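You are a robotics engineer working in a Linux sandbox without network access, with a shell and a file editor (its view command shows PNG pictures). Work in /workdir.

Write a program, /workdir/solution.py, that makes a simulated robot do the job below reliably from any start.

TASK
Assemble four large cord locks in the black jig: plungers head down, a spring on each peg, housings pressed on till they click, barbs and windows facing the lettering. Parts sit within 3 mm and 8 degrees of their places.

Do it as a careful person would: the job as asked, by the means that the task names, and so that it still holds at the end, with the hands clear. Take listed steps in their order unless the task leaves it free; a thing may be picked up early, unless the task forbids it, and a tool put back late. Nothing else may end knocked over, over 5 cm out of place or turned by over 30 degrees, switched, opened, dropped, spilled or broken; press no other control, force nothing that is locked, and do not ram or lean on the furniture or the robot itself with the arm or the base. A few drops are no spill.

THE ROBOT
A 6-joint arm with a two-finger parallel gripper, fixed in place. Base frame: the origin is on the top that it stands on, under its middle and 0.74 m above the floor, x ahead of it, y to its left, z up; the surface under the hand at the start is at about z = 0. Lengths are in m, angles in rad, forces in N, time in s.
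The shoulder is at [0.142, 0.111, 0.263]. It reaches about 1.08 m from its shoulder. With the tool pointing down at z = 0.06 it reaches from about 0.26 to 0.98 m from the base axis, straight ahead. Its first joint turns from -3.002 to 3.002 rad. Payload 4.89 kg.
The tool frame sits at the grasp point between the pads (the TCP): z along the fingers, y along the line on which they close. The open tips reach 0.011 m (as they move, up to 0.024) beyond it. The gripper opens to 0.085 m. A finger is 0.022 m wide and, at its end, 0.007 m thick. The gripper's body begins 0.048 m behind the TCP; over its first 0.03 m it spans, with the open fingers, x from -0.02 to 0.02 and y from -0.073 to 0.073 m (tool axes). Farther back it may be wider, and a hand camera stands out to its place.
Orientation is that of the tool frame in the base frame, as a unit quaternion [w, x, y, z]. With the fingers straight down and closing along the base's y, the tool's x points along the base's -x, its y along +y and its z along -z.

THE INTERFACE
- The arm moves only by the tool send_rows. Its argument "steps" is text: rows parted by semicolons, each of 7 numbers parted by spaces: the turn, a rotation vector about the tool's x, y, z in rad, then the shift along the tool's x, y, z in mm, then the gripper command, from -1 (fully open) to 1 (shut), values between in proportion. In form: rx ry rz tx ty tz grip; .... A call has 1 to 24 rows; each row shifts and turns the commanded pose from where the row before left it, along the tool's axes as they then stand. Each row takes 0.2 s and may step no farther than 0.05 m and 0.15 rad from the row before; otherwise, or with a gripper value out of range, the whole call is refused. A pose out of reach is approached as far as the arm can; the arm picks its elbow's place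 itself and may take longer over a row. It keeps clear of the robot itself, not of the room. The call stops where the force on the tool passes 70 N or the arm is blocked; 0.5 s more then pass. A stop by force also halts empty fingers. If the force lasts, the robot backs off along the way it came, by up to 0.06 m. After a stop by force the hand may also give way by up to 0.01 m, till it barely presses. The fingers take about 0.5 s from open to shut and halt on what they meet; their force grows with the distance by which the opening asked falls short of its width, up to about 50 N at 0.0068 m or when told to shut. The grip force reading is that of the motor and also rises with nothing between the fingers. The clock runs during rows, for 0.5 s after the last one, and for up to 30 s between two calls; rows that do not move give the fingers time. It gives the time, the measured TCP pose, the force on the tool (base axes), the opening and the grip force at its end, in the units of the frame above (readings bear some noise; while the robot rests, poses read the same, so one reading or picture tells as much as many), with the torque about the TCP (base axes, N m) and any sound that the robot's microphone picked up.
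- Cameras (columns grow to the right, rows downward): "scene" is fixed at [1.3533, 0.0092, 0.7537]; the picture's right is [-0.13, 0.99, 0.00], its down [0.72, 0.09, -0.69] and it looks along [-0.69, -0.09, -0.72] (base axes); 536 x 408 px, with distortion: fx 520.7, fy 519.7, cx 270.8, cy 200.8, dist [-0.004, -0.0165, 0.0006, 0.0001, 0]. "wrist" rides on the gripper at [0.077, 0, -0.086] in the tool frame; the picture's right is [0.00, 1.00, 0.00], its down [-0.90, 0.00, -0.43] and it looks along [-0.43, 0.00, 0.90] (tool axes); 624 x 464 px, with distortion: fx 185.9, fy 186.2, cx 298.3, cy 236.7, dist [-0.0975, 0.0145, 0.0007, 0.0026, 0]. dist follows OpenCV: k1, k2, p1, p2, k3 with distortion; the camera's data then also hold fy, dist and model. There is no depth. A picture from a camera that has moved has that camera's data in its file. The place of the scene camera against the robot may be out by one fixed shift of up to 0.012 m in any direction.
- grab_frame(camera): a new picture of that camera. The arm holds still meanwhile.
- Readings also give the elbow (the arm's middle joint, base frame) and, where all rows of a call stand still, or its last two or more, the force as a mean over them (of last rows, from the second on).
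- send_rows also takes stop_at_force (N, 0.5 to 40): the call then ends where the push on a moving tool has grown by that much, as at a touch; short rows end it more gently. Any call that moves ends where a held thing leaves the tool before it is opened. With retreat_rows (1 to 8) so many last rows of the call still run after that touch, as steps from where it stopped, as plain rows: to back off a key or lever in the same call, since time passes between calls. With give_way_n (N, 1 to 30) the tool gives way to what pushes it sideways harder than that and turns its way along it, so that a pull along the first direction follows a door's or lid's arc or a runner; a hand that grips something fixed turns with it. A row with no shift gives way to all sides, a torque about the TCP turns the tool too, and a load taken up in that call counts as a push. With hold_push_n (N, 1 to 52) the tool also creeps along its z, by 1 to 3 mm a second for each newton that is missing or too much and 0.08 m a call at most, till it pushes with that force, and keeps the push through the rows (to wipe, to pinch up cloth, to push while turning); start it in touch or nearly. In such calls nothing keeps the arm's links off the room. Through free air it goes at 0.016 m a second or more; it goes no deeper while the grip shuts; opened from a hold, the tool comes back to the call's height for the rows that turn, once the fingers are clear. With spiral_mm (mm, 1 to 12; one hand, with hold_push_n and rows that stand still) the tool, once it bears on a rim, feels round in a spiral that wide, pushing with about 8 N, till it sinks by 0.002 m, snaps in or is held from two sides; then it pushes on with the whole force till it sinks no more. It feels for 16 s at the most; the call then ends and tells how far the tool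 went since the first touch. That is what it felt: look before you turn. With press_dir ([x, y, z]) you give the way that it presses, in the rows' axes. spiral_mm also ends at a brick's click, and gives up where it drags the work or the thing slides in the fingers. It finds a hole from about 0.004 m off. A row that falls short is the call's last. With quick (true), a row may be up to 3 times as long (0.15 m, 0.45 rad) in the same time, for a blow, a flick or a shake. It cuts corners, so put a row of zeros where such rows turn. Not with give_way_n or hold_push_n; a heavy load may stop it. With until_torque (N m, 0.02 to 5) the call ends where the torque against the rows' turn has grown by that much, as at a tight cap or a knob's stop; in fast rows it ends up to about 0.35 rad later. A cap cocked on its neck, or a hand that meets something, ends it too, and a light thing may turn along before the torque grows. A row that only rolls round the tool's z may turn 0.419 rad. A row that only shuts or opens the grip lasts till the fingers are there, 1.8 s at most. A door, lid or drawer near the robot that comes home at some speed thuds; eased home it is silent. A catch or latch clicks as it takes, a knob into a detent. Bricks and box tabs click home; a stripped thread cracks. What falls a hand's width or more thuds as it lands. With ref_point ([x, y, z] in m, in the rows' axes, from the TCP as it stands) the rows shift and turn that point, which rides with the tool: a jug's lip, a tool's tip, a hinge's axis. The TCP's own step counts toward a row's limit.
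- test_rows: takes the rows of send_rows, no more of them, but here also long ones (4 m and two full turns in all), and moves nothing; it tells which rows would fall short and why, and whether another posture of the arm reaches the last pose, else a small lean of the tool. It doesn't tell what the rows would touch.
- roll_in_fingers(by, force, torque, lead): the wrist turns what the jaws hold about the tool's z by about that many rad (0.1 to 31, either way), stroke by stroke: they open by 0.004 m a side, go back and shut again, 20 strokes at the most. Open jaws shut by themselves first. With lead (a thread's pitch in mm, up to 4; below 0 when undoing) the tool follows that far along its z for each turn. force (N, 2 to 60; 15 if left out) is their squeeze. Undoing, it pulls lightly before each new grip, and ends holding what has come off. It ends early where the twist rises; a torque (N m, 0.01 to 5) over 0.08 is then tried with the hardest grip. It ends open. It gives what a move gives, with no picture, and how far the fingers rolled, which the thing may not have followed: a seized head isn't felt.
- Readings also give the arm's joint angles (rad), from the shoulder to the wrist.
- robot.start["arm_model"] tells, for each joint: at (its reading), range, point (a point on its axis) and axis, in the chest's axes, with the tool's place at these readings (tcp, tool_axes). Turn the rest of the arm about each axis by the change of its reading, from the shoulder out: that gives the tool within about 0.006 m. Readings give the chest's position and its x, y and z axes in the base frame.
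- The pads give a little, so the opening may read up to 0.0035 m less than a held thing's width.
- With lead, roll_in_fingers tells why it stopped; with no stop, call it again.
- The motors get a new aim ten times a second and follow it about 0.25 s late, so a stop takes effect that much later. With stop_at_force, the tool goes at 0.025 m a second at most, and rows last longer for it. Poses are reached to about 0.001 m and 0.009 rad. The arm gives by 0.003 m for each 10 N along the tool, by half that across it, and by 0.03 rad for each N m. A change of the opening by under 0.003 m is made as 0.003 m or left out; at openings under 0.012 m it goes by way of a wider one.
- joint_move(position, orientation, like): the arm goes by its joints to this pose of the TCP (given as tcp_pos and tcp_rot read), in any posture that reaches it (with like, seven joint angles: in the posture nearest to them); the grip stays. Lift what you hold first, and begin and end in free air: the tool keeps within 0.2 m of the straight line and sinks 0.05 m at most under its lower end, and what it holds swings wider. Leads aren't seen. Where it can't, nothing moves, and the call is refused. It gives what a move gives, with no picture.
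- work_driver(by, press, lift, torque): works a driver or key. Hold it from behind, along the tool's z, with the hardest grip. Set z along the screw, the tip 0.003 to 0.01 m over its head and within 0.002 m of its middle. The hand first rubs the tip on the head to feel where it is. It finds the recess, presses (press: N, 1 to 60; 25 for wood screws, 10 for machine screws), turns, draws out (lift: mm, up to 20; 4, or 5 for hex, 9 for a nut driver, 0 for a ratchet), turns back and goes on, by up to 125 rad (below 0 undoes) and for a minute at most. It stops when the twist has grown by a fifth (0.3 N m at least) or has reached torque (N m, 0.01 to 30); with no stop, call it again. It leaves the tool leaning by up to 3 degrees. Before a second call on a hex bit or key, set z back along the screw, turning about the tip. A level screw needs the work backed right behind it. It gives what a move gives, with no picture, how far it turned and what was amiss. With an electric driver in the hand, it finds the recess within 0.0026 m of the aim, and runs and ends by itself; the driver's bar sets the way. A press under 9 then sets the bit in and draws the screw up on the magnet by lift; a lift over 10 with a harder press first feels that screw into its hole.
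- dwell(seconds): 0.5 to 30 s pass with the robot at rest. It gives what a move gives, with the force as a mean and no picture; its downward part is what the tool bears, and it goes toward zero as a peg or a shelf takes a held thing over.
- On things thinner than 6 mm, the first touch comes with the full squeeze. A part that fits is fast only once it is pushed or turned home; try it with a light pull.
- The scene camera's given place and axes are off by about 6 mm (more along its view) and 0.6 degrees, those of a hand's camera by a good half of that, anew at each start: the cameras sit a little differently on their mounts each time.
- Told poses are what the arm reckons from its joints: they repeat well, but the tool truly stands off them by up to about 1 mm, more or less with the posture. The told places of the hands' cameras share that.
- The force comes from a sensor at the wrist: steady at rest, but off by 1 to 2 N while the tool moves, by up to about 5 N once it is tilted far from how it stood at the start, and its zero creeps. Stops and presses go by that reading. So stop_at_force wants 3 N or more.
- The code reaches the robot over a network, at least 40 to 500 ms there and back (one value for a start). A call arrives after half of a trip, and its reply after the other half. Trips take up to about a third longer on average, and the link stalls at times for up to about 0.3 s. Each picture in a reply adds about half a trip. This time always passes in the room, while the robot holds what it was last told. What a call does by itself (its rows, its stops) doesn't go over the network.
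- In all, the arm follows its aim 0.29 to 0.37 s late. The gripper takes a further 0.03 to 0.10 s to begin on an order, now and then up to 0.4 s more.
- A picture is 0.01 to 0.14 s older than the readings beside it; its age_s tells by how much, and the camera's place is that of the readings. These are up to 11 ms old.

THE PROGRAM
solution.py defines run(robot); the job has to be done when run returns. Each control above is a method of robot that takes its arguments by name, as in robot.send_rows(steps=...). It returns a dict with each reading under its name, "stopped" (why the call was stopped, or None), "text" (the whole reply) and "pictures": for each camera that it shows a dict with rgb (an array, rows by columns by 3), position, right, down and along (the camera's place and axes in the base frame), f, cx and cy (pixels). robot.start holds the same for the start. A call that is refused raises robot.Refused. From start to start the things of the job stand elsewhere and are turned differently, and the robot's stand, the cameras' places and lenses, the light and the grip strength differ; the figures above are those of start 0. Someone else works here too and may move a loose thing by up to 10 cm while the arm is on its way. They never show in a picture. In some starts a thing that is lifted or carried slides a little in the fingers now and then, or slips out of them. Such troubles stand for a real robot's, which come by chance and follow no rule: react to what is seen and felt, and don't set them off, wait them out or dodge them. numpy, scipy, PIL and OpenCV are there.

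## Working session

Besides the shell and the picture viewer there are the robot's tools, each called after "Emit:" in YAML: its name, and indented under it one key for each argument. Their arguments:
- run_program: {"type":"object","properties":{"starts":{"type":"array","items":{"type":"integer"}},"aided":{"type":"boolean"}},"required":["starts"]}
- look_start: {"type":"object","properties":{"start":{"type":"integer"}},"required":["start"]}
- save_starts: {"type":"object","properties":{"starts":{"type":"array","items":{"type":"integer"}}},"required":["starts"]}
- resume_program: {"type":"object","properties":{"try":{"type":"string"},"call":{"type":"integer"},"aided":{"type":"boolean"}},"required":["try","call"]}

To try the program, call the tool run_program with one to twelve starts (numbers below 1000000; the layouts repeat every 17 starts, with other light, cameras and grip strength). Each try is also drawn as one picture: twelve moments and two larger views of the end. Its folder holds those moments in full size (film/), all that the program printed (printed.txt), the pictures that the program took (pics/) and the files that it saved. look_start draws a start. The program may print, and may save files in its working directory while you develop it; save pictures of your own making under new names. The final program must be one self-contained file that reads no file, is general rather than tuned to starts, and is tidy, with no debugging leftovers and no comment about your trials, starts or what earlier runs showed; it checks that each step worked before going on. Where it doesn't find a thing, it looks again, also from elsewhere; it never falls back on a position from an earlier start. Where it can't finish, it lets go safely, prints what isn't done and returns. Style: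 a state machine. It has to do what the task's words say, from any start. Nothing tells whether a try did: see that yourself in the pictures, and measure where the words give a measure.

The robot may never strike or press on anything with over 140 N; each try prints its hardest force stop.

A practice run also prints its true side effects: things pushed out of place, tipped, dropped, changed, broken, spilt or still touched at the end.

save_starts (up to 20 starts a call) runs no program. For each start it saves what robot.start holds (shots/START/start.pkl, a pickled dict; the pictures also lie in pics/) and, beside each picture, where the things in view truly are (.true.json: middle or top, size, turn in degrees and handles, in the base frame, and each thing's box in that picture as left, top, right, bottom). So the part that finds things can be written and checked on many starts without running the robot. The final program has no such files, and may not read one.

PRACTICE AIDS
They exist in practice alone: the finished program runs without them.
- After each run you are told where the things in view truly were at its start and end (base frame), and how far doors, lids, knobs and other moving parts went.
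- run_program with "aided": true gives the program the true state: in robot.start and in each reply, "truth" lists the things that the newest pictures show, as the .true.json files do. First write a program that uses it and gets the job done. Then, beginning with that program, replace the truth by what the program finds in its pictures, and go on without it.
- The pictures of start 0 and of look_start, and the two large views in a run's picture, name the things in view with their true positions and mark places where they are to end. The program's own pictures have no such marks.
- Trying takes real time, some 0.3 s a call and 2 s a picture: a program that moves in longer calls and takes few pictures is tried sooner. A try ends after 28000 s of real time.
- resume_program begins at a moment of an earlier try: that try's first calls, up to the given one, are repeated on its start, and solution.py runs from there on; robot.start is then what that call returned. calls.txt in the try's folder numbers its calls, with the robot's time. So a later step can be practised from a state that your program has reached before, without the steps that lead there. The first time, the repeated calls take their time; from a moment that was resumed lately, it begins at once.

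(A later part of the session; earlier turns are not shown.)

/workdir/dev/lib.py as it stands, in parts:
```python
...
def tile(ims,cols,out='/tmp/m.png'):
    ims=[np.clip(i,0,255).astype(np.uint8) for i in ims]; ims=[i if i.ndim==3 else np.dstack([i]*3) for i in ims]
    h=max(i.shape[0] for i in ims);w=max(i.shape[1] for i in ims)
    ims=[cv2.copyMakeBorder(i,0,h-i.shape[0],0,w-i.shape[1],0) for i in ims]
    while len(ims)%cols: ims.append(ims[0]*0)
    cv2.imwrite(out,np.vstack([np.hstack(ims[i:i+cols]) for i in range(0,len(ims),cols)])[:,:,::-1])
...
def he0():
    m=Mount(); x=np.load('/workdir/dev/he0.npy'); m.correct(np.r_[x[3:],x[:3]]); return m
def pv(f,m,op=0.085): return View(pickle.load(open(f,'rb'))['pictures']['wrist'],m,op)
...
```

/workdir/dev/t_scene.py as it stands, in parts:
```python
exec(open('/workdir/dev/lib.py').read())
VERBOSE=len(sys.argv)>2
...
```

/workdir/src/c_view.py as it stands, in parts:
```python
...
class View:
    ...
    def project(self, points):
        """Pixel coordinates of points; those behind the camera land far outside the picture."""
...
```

View /workdir/start0/pics/000_scene.png

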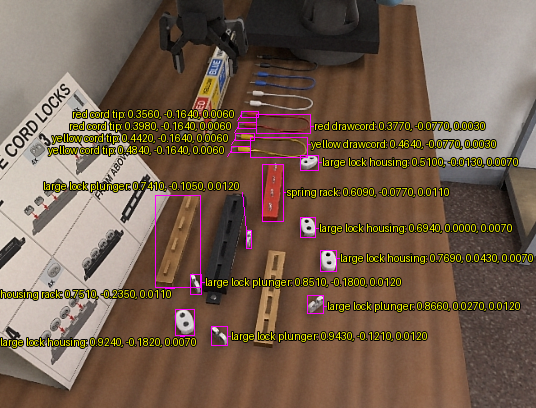

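View /workdir/start0/pics/000_wrist.png

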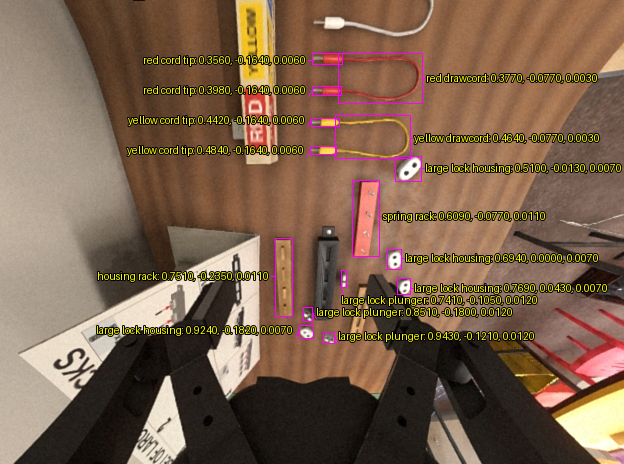

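```bash
cd /workdir; ls shots/0 shots/0/pics; python - <<'E'
import json,glob,numpy as np
for s in range(17):
    T={}
    for f in glob.glob(f'shots/{s}/pics/*.true.json'):
        d=json.load(open(f))
        L=d if isinstance(d,list) else d.get('things',d)
        for t in L: T[(t['name'],tuple(t['centre']))]=t
    if s==0: print([t for t in T.values() if 'plunger' in t['name']][0]); print(sorted(set(k[0] for k in T)))
    print(s, ' | '.join('%s %d,%d,%d y%d t%d'%(t['name'].split()[-1][0].upper(),*[round(c*1000) for c in t['centre']],t['yaw'],t['tilt']) for t in sorted(T.values(),key=lambda t:t['name']) if t['name'] in('large lock plunger','large lock housing') and not (t['tilt']==0 and 'plunger' in t['name'] and abs(t['centre'][2]-.012)<.001) and not (t['tilt']==90 and 'housing' in t['name'] and t['centre'][2]<.0075)), sum(t['name'] in('large lock plunger','large lock housing') for t in T.values()))
E
cat runs/012_start0/printed.txt | head -30; ls runs/012_start0
```

```text
shots/0:
pics
start.pkl

shots/0/pics:
000_scene.json
000_scene.png
000_scene.true.json
000_wrist.json
000_wrist.png
000_wrist.true.json
{'name': 'large lock plunger', 'centre': [0.851, -0.18, 0.012], 'size': [0.032, 0.006, 0.025], 'yaw': -144.0, 'tilt': 0, 'foot_top_z': [0.0, 0.025], 'box': [190, 274, 201, 294]}
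['housing rack', 'large lock housing', 'large lock plunger', 'red cord tip', 'red drawcord', 'spring rack', 'yellow cord tip', 'yellow drawcord']
0  8
1 H 505,-118,9 y-47 t84 8
2  8
3 H 906,-202,12 y116 t127 8
4  8
5  8
6 H 518,-313,10 y-53 t108 | P 794,-318,3 y140 t90 8
7  8
8  8
9 H 523,-366,13 y-26 t68 | P 566,-177,12 y-170 t35 8
10  8
11 H 652,352,12 y46 t126 8
12  8
13  8
14 H 581,-159,13 y-83 t137 8
15 H 617,-60,13 y-99 t134 8
16  8
  precise 0 [-0.2  0.   0.4] [ 0.11  0.01 -0.15]
at p [779.8 100.2  31.8] F [0.0, -0.7, 0.1] M [0.11, 0.0, 0.0] w 25.6 g 0.2  
closed p [779.7 100.2  31.8] F [0.0, -0.5, 0.3] M [0.09, -0.01, 0.0] w 13.7 g 50.6  
   truth large lock housing [0.78, 0.1, 0.014] 9.0 0 [0.0, 0.028]
   truth large lock housing [0.779, 0.1, 0.094] 9.0 0 [0.08, 0.108]
  precise 3 [ 0.77 -0.35  0.2 ] [-0.23 -0.   -0.07]
over p [ 828.5 -144.    82.1] F [0.4, -0.6, 0.1] M [0.1, 0.05, 0.01] w 13.7 g 50.1  
   truth large lock plunger [0.829, -0.144, 0.028] -180.0 0 [0.016, 0.041]
   truth large lock housing [0.829, -0.144, 0.064] -180.0 0 [0.05, 0.078]
in p [ 829.1 -144.3   55.9] F [0.2, -0.3, 1.4] M [0.06, -0.03, 0.01] w 13.7 g 49.6 stopped in row 6: the force on the tool chang 
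   truth large lock plunger [0.829, -0.144, 0.028] -180.0 0 [0.016, 0.041]
   truth large lock housing [0.829, -0.144, 0.038] -180.0 0 [0.024, 0.052]
push 54.8 p [ 829.3 -144.4   55.7] F [-0.2, -0.1, 3.9] M [0.06, -0.01, 0.02] w 13.7 g 49.8  
   truth large lock housing [0.829, -0.144, 0.038] -180.0 0 [0.024, 0.052]
push 55.6 p [ 829.5 -144.1   55.6] F [0.6, -0.1, 6.2] M [0.07, -0.06, 0.01] w 13.7 g 49.9  
   truth large lock housing [0.829, -0.144, 0.038] -180.0 0 [0.024, 0.052]
push 54.5 p [ 829.6 -144.3   55.5] F [0.5, -1.0, 8.1] M [0.04, -0.06, 0.02] w 13.7 g 50.3  
   truth large lock housing [0.829, -0.144, 0.038] -180.0 0 [0.024, 0.052]
push 55.4 p [ 829.6 -144.5   55.4] F [-0.2, 0.0, 11.5] M [0.08, 0.0, 0.01] w 13.7 g 49.6  
   truth large lock housing [0.829, -0.144, 0.038] -180.0 0 [0.023, 0.052]
push 54.4 p [ 829.5 -144.3   55.5] F [-0.4, -0.5, 13.3] M [0.06, -0.01, 0.01] w 13.7 g 50.0  
   truth large lock housing [0.83, -0.144, 0.038] -180.0 0 [0.023, 0.052]
push 55.5 p [ 829.9 -144.2   55.5] F [-0.7, -0.5, 15.6] M [0.05, 0.05, 0.0] w 13.7 g 49.5  
   truth large lock housing [0.83, -0.144, 0.038] -180.0 0 [0.023, 0.052]
push 54.4 p [ 830.5 -144.2   55.2] F [-2.4, -0.5, 19.3] M [0.07, 0.11, 0.0] w 13.7 g 49.5  
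   truth large lock housing [0.83, -0.144, 0.037] -180.0 0 [0.023, 0.052]
push 55.1 p [ 830.3 -144.2   55.1] F [-1.5, -0.2, 21.4] M [0.11, 0.02, 0.03] w 13.7 g 49.6  
   truth large lock housing [0.83, -0.144, 0.037] 180.0 0 [0.023, 0.052]
push 53.8 p [ 830.1 -144.4   54.1] F [-4.6, 0.0, 23.3] M [0.14, 0.12, 0.03] w 13.7 g 49.4  
   truth large lock housing [0.83, -0.144, 0.036] 180.0 0 [0.022, 0.051]
calls.txt
data.pkl
film
film.png
pics
printed.txt
solution.py
```

```bash
cd /workdir; cat dev/e7.py dev/e8.py; cat dev/e6.py | head -60; cat dev/e5.py | head -60
```

```text
def run(robot):
    x=X(robot); arm=x.arm
    orig=robot.send_rows
    class R:
        start=robot.start; Refused=robot.Refused
        def send_rows(s,**k):
            r=orig(**k); print(len(k['steps'].split(';')),'rows ->',r['t'],np.array(r['tcp_pos'])/MM,r['tcp_rot'],r['stopped'],[l for l in r['text'].split('\n') if ':' not in l[:18]]); return r
    arm.robot=R()
    arm.opening=0
    arm.move(tool_pose([.80,.10,.15],np.pi)); print(show4(arm.aim)); arm.move(tool_pose([.80,.10,.035],np.pi)); print(show4(arm.aim))
    arm.move(tool_pose([.80,.10,.15],np.pi)); print(show4(arm.aim))
    arm.move(tool_pose([.60,-.10,.15],0)); print(show4(arm.aim))
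    arm.move(tool_pose([.60,-.10,.1],0)); print(show4(arm.aim))
def show4(p): return p[:3,3]/MM
def plunger(x,P,i,flip):
    arm=x.arm
    arm.opening=.02
    yaw=heading(P)+flip*np.pi
    arm.move(tool_pose(carry(P,[0,0,.10]),yaw)); x.precise(tool_pose(carry(P,[0,0,.06]),yaw))
    arm.move(shift(0,0,-.06+.024+.014)@arm.aim)
    arm.set_opening(0)
    held=inverse(arm.pose)@P
    x.up(.05)
    goal=slot(i)@shift(0,0,.028)@inverse(held)
    goal=tool_pose(goal[:3,3],np.arctan2(-goal[1,0],-goal[0,0]))
    arm.move(shift(0,0,.02)@goal); x.precise(goal)
    x.down(.025,5,1*MM); x.rep('in')
    arm.set_opening(.02); x.up(.05)
def run(robot):
    x=X(robot); arm=x.arm
    plunger(x,on_table(.8656,.0275,-42.2*DEG),0,1)
    S=np.array([.666,-.0752,0])
    arm.opening=.014
    arm.move(tool_pose(S+[0,0,.10],0)); x.precise(tool_pose(S+[0,0,.06],0)); x.shot('s_pre')
    arm.move(shift(0,0,-.06+.0242+.024)@arm.aim); x.rep('at'); x.shot('s_at')
    arm.set_opening(0); x.rep('closed'); x.shot('s_closed')
    x.up(.03); x.rep('lift'); x.truth('spring',S,x.shot('s_lift'))
    x.up(.03)
    goal=tool_pose(carry(slot(0),[0,0,.0406+.002+.010+.0242]),0)
    arm.move(shift(0,0,.02)@goal); x.precise(goal); x.rep('over'); x.truth('lock',goal[:3,3],x.shot('s_over'))
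    x.down(.016,3,1*MM); x.rep('in'); x.truth('lock',goal[:3,3],x.shot('s_in'))
    arm.set_opening(.014); x.up(.02); x.truth('lock',goal[:3,3],x.shot('s_after'))
    x.up(.08)
    # housing
    H=on_table(.76885,.04339,8.8*DEG,.007)@turn(EX*np.pi/2)
    t1=35*DEG; d=3.5*MM; u=11*MM-(6.3*MM-d*np.cos(t1))/np.sin(t1)
    print('u',u)
    tool=tool_pose(H[:3,3],98.8*DEG,t1)@shift(-u,0,-(tip_reach(.043)-d))
    arm.opening=.056
    back=lambda p,s: p@shift(0,0,-s)
    arm.move(shift(0,0,.10)@tool,shift(0,0,.03)@tool); x.shot('h_pre'); x.precise(shift(0,0,.004)@tool)
    x.down(.008,3,1*MM); x.rep('touch'); print(tool[:3,3]/MM)
    arm.move(shift(0,0,.004)@tool,tool); x.rep('at'); x.shot('h_at')
    arm.set_opening(0); x.rep('closed'); x.truth('housing',H[:3,3],x.shot('h_closed'))
    held=inverse(arm.pose)@H
    x.up(.06); x.rep('lift'); x.truth('housing',H[:3,3],x.shot('h_lift'))
    stand=on_table(.78,.10,8.8*DEG,.0135)
    stand=stand if (stand@inverse(held))[1,2]<0 else stand@turn(EZ*np.pi)
    goal=stand@inverse(held); print('goal z axis',goal[:3,2],goal[:3,3],arm.linkage.roll(goal),arm.linkage.spare_reach(goal))
    arm.move(shift(0,0,.06)@goal,shift(0,0,.006)@goal); x.truth('housing',stand[:3,3],x.shot('h_over'))
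    x.down(.012,3,1*MM); x.rep('stand'); x.truth('housing',stand[:3,3],x.shot('h_stand'))
    arm.move(shift(0,0,.001)@arm.aim)
    arm.set_opening(.056); x.truth('housing',stand[:3,3],x.shot('h_open'))
    x.up(.06); x.truth('housing',stand[:3,3],x.shot('h_up'))
    x.save()
def run(robot):
    x=X(robot); arm=x.arm
    arm.opening=0
    arm.move(tool_pose([.80,.10,.15],np.pi)); arm.move(tool_pose([.80,.10,.035],np.pi)); x.rep('above')
    x.down(.02); x.rep('table closed'); x.up(.01); x.down(.02,3,1*MM); x.rep('table closed2'); x.up(.01)
    for op in (.01,.02,.045,.06,.085):
        arm.set_opening(op); x.down(.03,3,1.5*MM); x.rep('table %g'%op); x.up(.02)
    x.up(.06); arm.set_opening(0)
    arm.move(tool_pose(carry(JIG0,[0,0,.09]),np.pi)); arm.move(tool_pose(carry(JIG0,[0,0,.055]),np.pi))
    x.down(.02,3,1*MM); x.rep('jig top'); x.up(.04)
    P=on_table(.8656,.0275,-42.2*DEG)
    arm.opening=.02
    yaw=(-42.2+180)*DEG
    arm.move(tool_pose(carry(P,[0,0,.10]),yaw)); x.precise(tool_pose(carry(P,[0,0,.06]),yaw)); x.shot('pre')
    arm.move(shift(0,0,-.06+.024+.014)@arm.aim); x.rep('at'); x.shot('at')
    arm.set_opening(0); x.rep('closed'); x.shot('closed')
    held=inverse(arm.pose)@P
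    x.up(.05); x.rep('lift'); x.truth('lock plunger',P[:3,3],x.shot('lift'))
    goal=slot(0)@shift(0,0,.028)@inverse(held)
    print(heading(goal)/DEG, arm.linkage.roll(goal))
    goal=tool_pose(goal[:3,3],np.arctan2(-goal[1,0],-goal[0,0]))
    print(arm.linkage.roll(goal))
    arm.move(shift(0,0,.02)@goal); x.precise(goal); x.rep('over'); x.truth('lock plunger',goal[:3,3],x.shot('over'))
    x.down(.025,5,1*MM); x.rep('in'); x.truth('lock plunger',goal[:3,3],x.shot('in'))
    arm.set_opening(.02); x.rep('open'); x.up(.03); x.truth('lock plunger',goal[:3,3],x.shot('after'))
    x.save()
def closeup(a,name,target,yaw,tilt,camz,back,side=0):
    yaw=np.radians(yaw);tilt=np.radians(tilt)
    R=toolR(yaw,tilt)
    c=np.array([target[0]-back*np.cos(yaw)-side*np.sin(yaw),target[1]-back*np.sin(yaw)+side*np.cos(yaw),camz])
    p=c-R@CAM
    if Rot.from_matrix(a.R.T@R).magnitude()>0.4 or np.linalg.norm(p-a.p)>0.08:
        a.go([*a.p[:2],0.12],a.R)
        goyaw(a,np.array([*p[:2],0.12]),yaw,tilt)
    a.go(p,R); a.send([[0,0,0,0,0,0,a.grip]])
    a.snap(name)
def run(robot):
    a=Arm(robot)
    a.go([0.70,-0.05,0.15],DOWN)
    P=[0.866,0.027]
    closeup(a,'pa',P,48,50,0.04,0.05); closeup(a,'pb',P,48,45,0.05,0.04,0.025); closeup(a,'pc',P,48,45,0.05,0.04,-0.025)
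    closeup(a,'pd',P,48,30,0.07,0.0)
    closeup(a,'pe',P,-42,50,0.04,0.055); closeup(a,'pf',P,-42,30,0.07,0.01)
    closeup(a,'pg',P,-132,50,0.04,0.05);closeup(a,'ph',P,-132,45,0.05,0.04,0.025)
    H=[0.769,0.043]
    closeup(a,'ha',H,-81,55,0.035,0.055); closeup(a,'hb',H,-81,40,0.055,0.04);closeup(a,'hc',H,-81,30,0.07,0.0)
    closeup(a,'hd',H,9,55,0.035,0.065); closeup(a,'he',H,9,35,0.065,0.01); closeup(a,'hf',H,-36,50,0.04,0.06)
    S=[0.628,-0.077]
    closeup(a,'sa',S,-88,50,0.05,0.05); closeup(a,'sb',S,-88,25,0.085,0.0); closeup(a,'sc',S,2,25,0.085,0.02)
    closeup(a,'ja',[0.7255,-0.145],-90,25,0.075,0.0); closeup(a,'jb',[0.7255,-0.145],-90,35,0.07,0.03); closeup(a,'jc',[0.7255,-0.145],0,25,0.075,0.0)
```

```bash
cd /workdir; ls runs/007_start0 runs/007_start0/pics | head -70; python - <<'E'
exec(open('/workdir/dev/lib.py').read())
ims=[]
for n in 'pa pb pc pd pe pf pg ph ha hb hc hd he hf'.split():
    f=glob.glob(f'runs/007_start0/{n}.pkl')
    if not f: continue
    v=pv(f[0],he0())
    c=np.array([.866,.027,.012]) if n[0]=='p' else np.array([.769,.043,.007])
    uv=v.project(c[None])[0].astype(int); r=75
    im=np.pad(v.rgb,((r,r),(r,r),(0,0)))[uv[1]:uv[1]+2*r,uv[0]:uv[0]+2*r]
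    im=cv2.resize(im,None,fx=2,fy=2,interpolation=cv2.INTER_CUBIC); cv2.putText(im,n,(5,20),0,.7,(0,255,0),2); ims.append(im)
tile(ims,5)
E
```

```text
runs/007_start0:
calls.txt
film
film.png
ha.pkl
hb.pkl
hc.pkl
hd.pkl
he.pkl
hf.pkl
ja.pkl
jb.pkl
jc.pkl
pa.pkl
pb.pkl
pc.pkl
pd.pkl
pe.pkl
pf.pkl
pg.pkl
ph.pkl
pics
printed.txt
sa.pkl
sb.pkl
sc.pkl
solution.py

runs/007_start0/pics:
000_scene.json
000_scene.png
000_wrist.json
000_wrist.png
007_wrist.json
007_wrist.png
010_wrist.json
010_wrist.png
014_wrist.json
014_wrist.png
017_wrist.json
017_wrist.png
023_wrist.json
023_wrist.png
026_wrist.json
026_wrist.png
033_wrist.json
033_wrist.png
036_wrist.json
036_wrist.png
042_wrist.json
042_wrist.png
045_wrist.json
045_wrist.png
049_wrist.json
049_wrist.png
055_wrist.json
055_wrist.png
058_wrist.json
058_wrist.png
064_wrist.json
064_wrist.png
070_wrist.json
070_wrist.png
076_wrist.json
076_wrist.png
082_wrist.json
082_wrist.png
088_wrist.json
088_wrist.png
092_wrist.jsonTraceback (most recent call last):
  File "<stdin>", line 10, in <module>
cv2.error: OpenCV(4.12.0) /io/opencv/modules/imgproc/src/resize.cpp:4208: error: (-215:Assertion failed) !ssize.empty() in function 'resize'
```

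View /tmp/m.png

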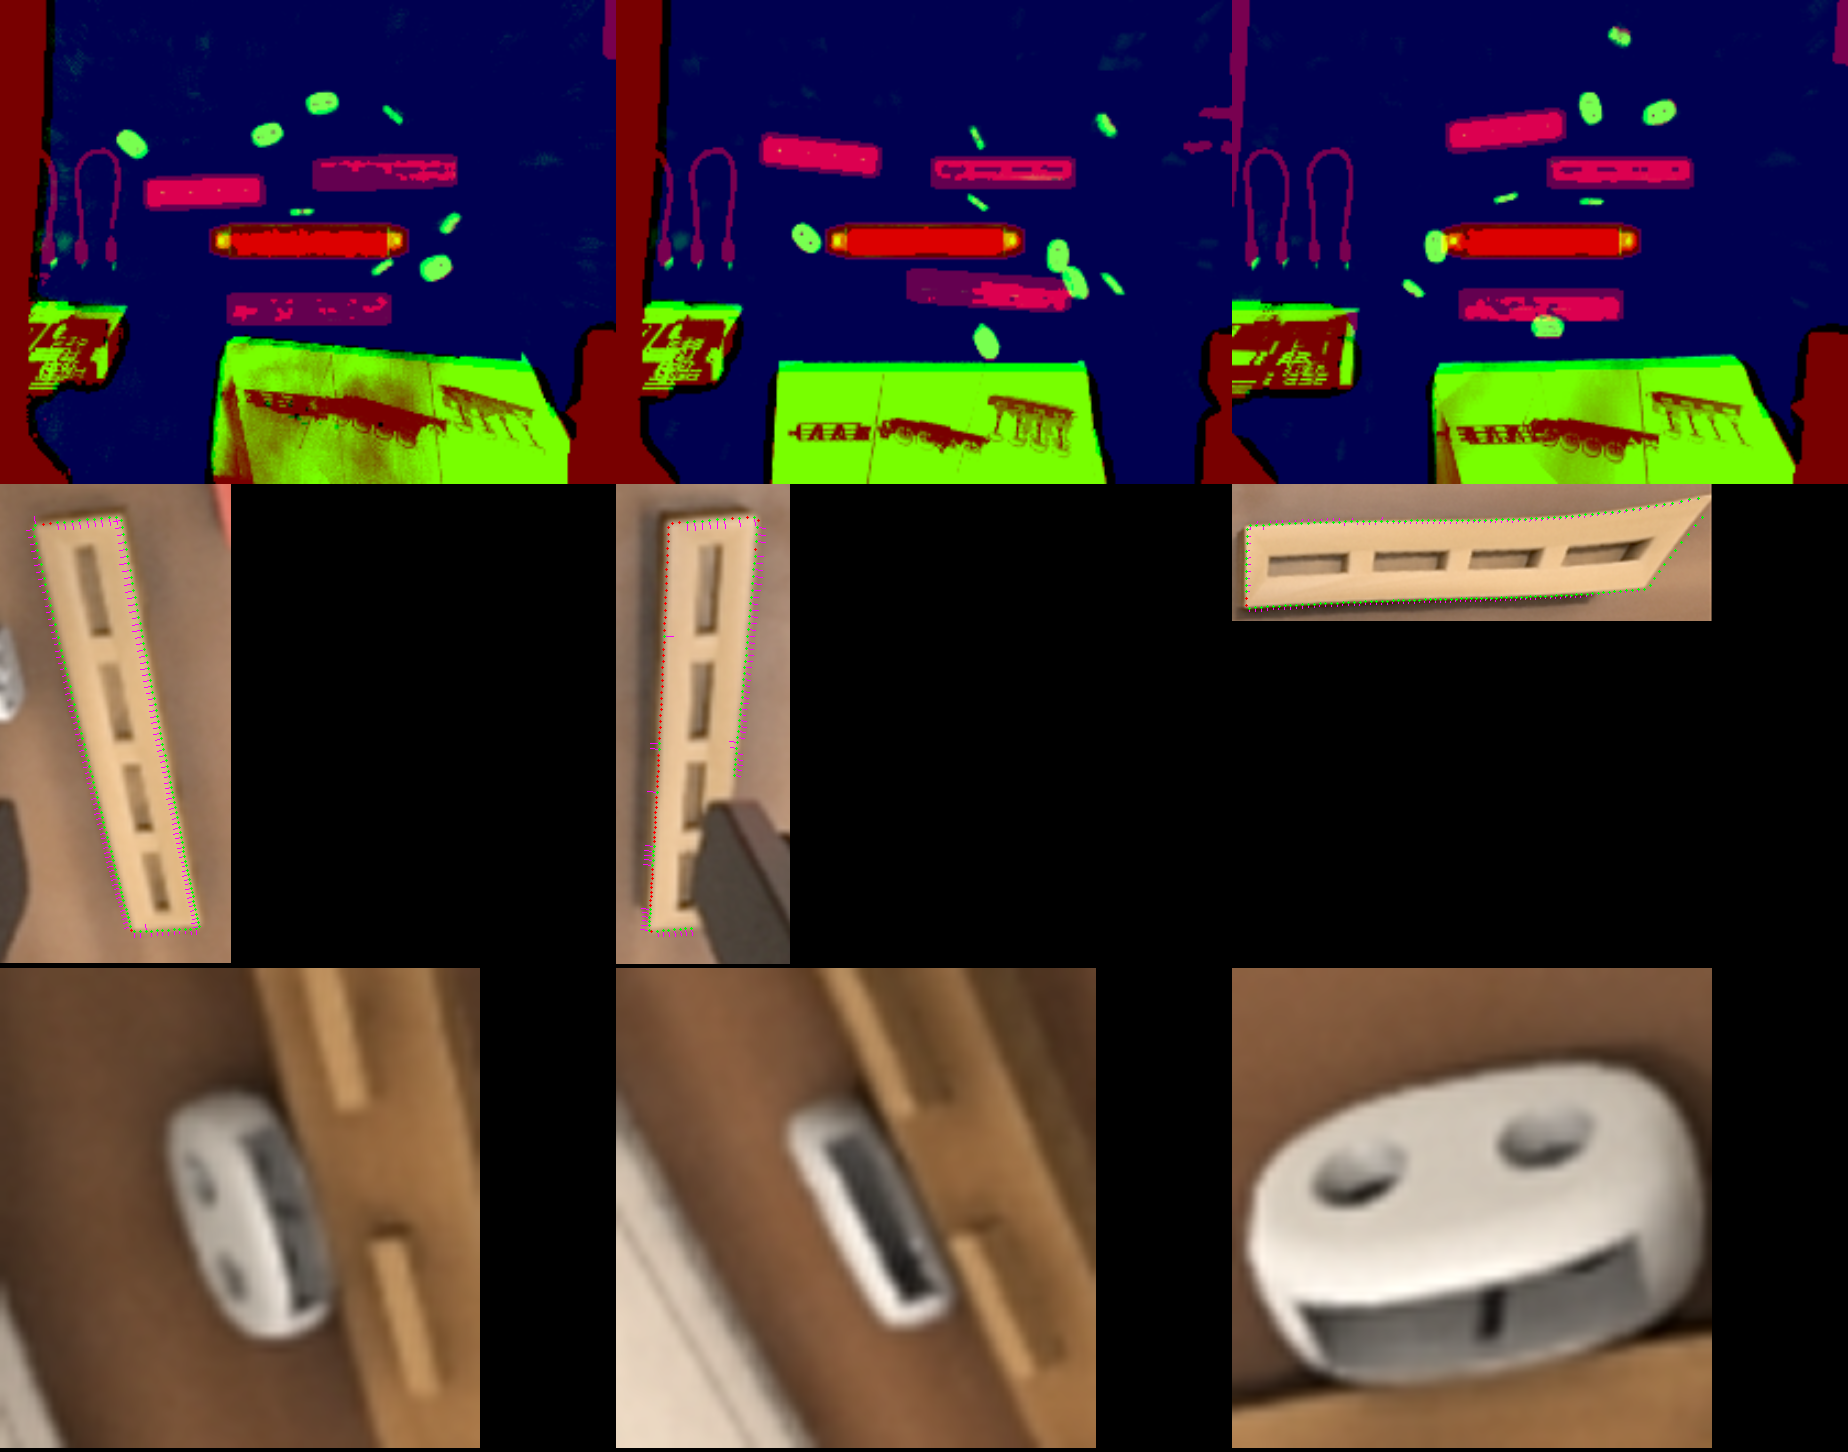

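```bash
cd /workdir; python - <<'E'
exec(open('/workdir/dev/lib.py').read())
ims=[]
for n in 'pa pb pd pf pg ph ha hb hc he'.split():
    f=glob.glob(f'runs/007_start0/{n}.pkl')
    v=pv(f[0],he0())
    c=np.array([.866,.027,.012]) if n[0]=='p' else np.array([.769,.043,.007])
    uv=v.project(c[None])[0].astype(int); r=70
    if uv[0]<0: continue
    im=np.pad(v.rgb,((r,r),(r,r),(0,0)))[uv[1]:uv[1]+2*r,uv[0]:uv[0]+2*r]
    im=cv2.resize(im,None,fx=2,fy=2,interpolation=cv2.INTER_CUBIC); cv2.putText(im,n,(5,20),0,.7,(0,255,0),2); ims.append(im)
tile(ims,5)
E
```

```text
Traceback (most recent call last):
  File "<stdin>", line 10, in <module>
cv2.error: OpenCV(4.12.0) /io/opencv/modules/imgproc/src/resize.cpp:4208: error: (-215:Assertion failed) !ssize.empty() in function 'resize'
```

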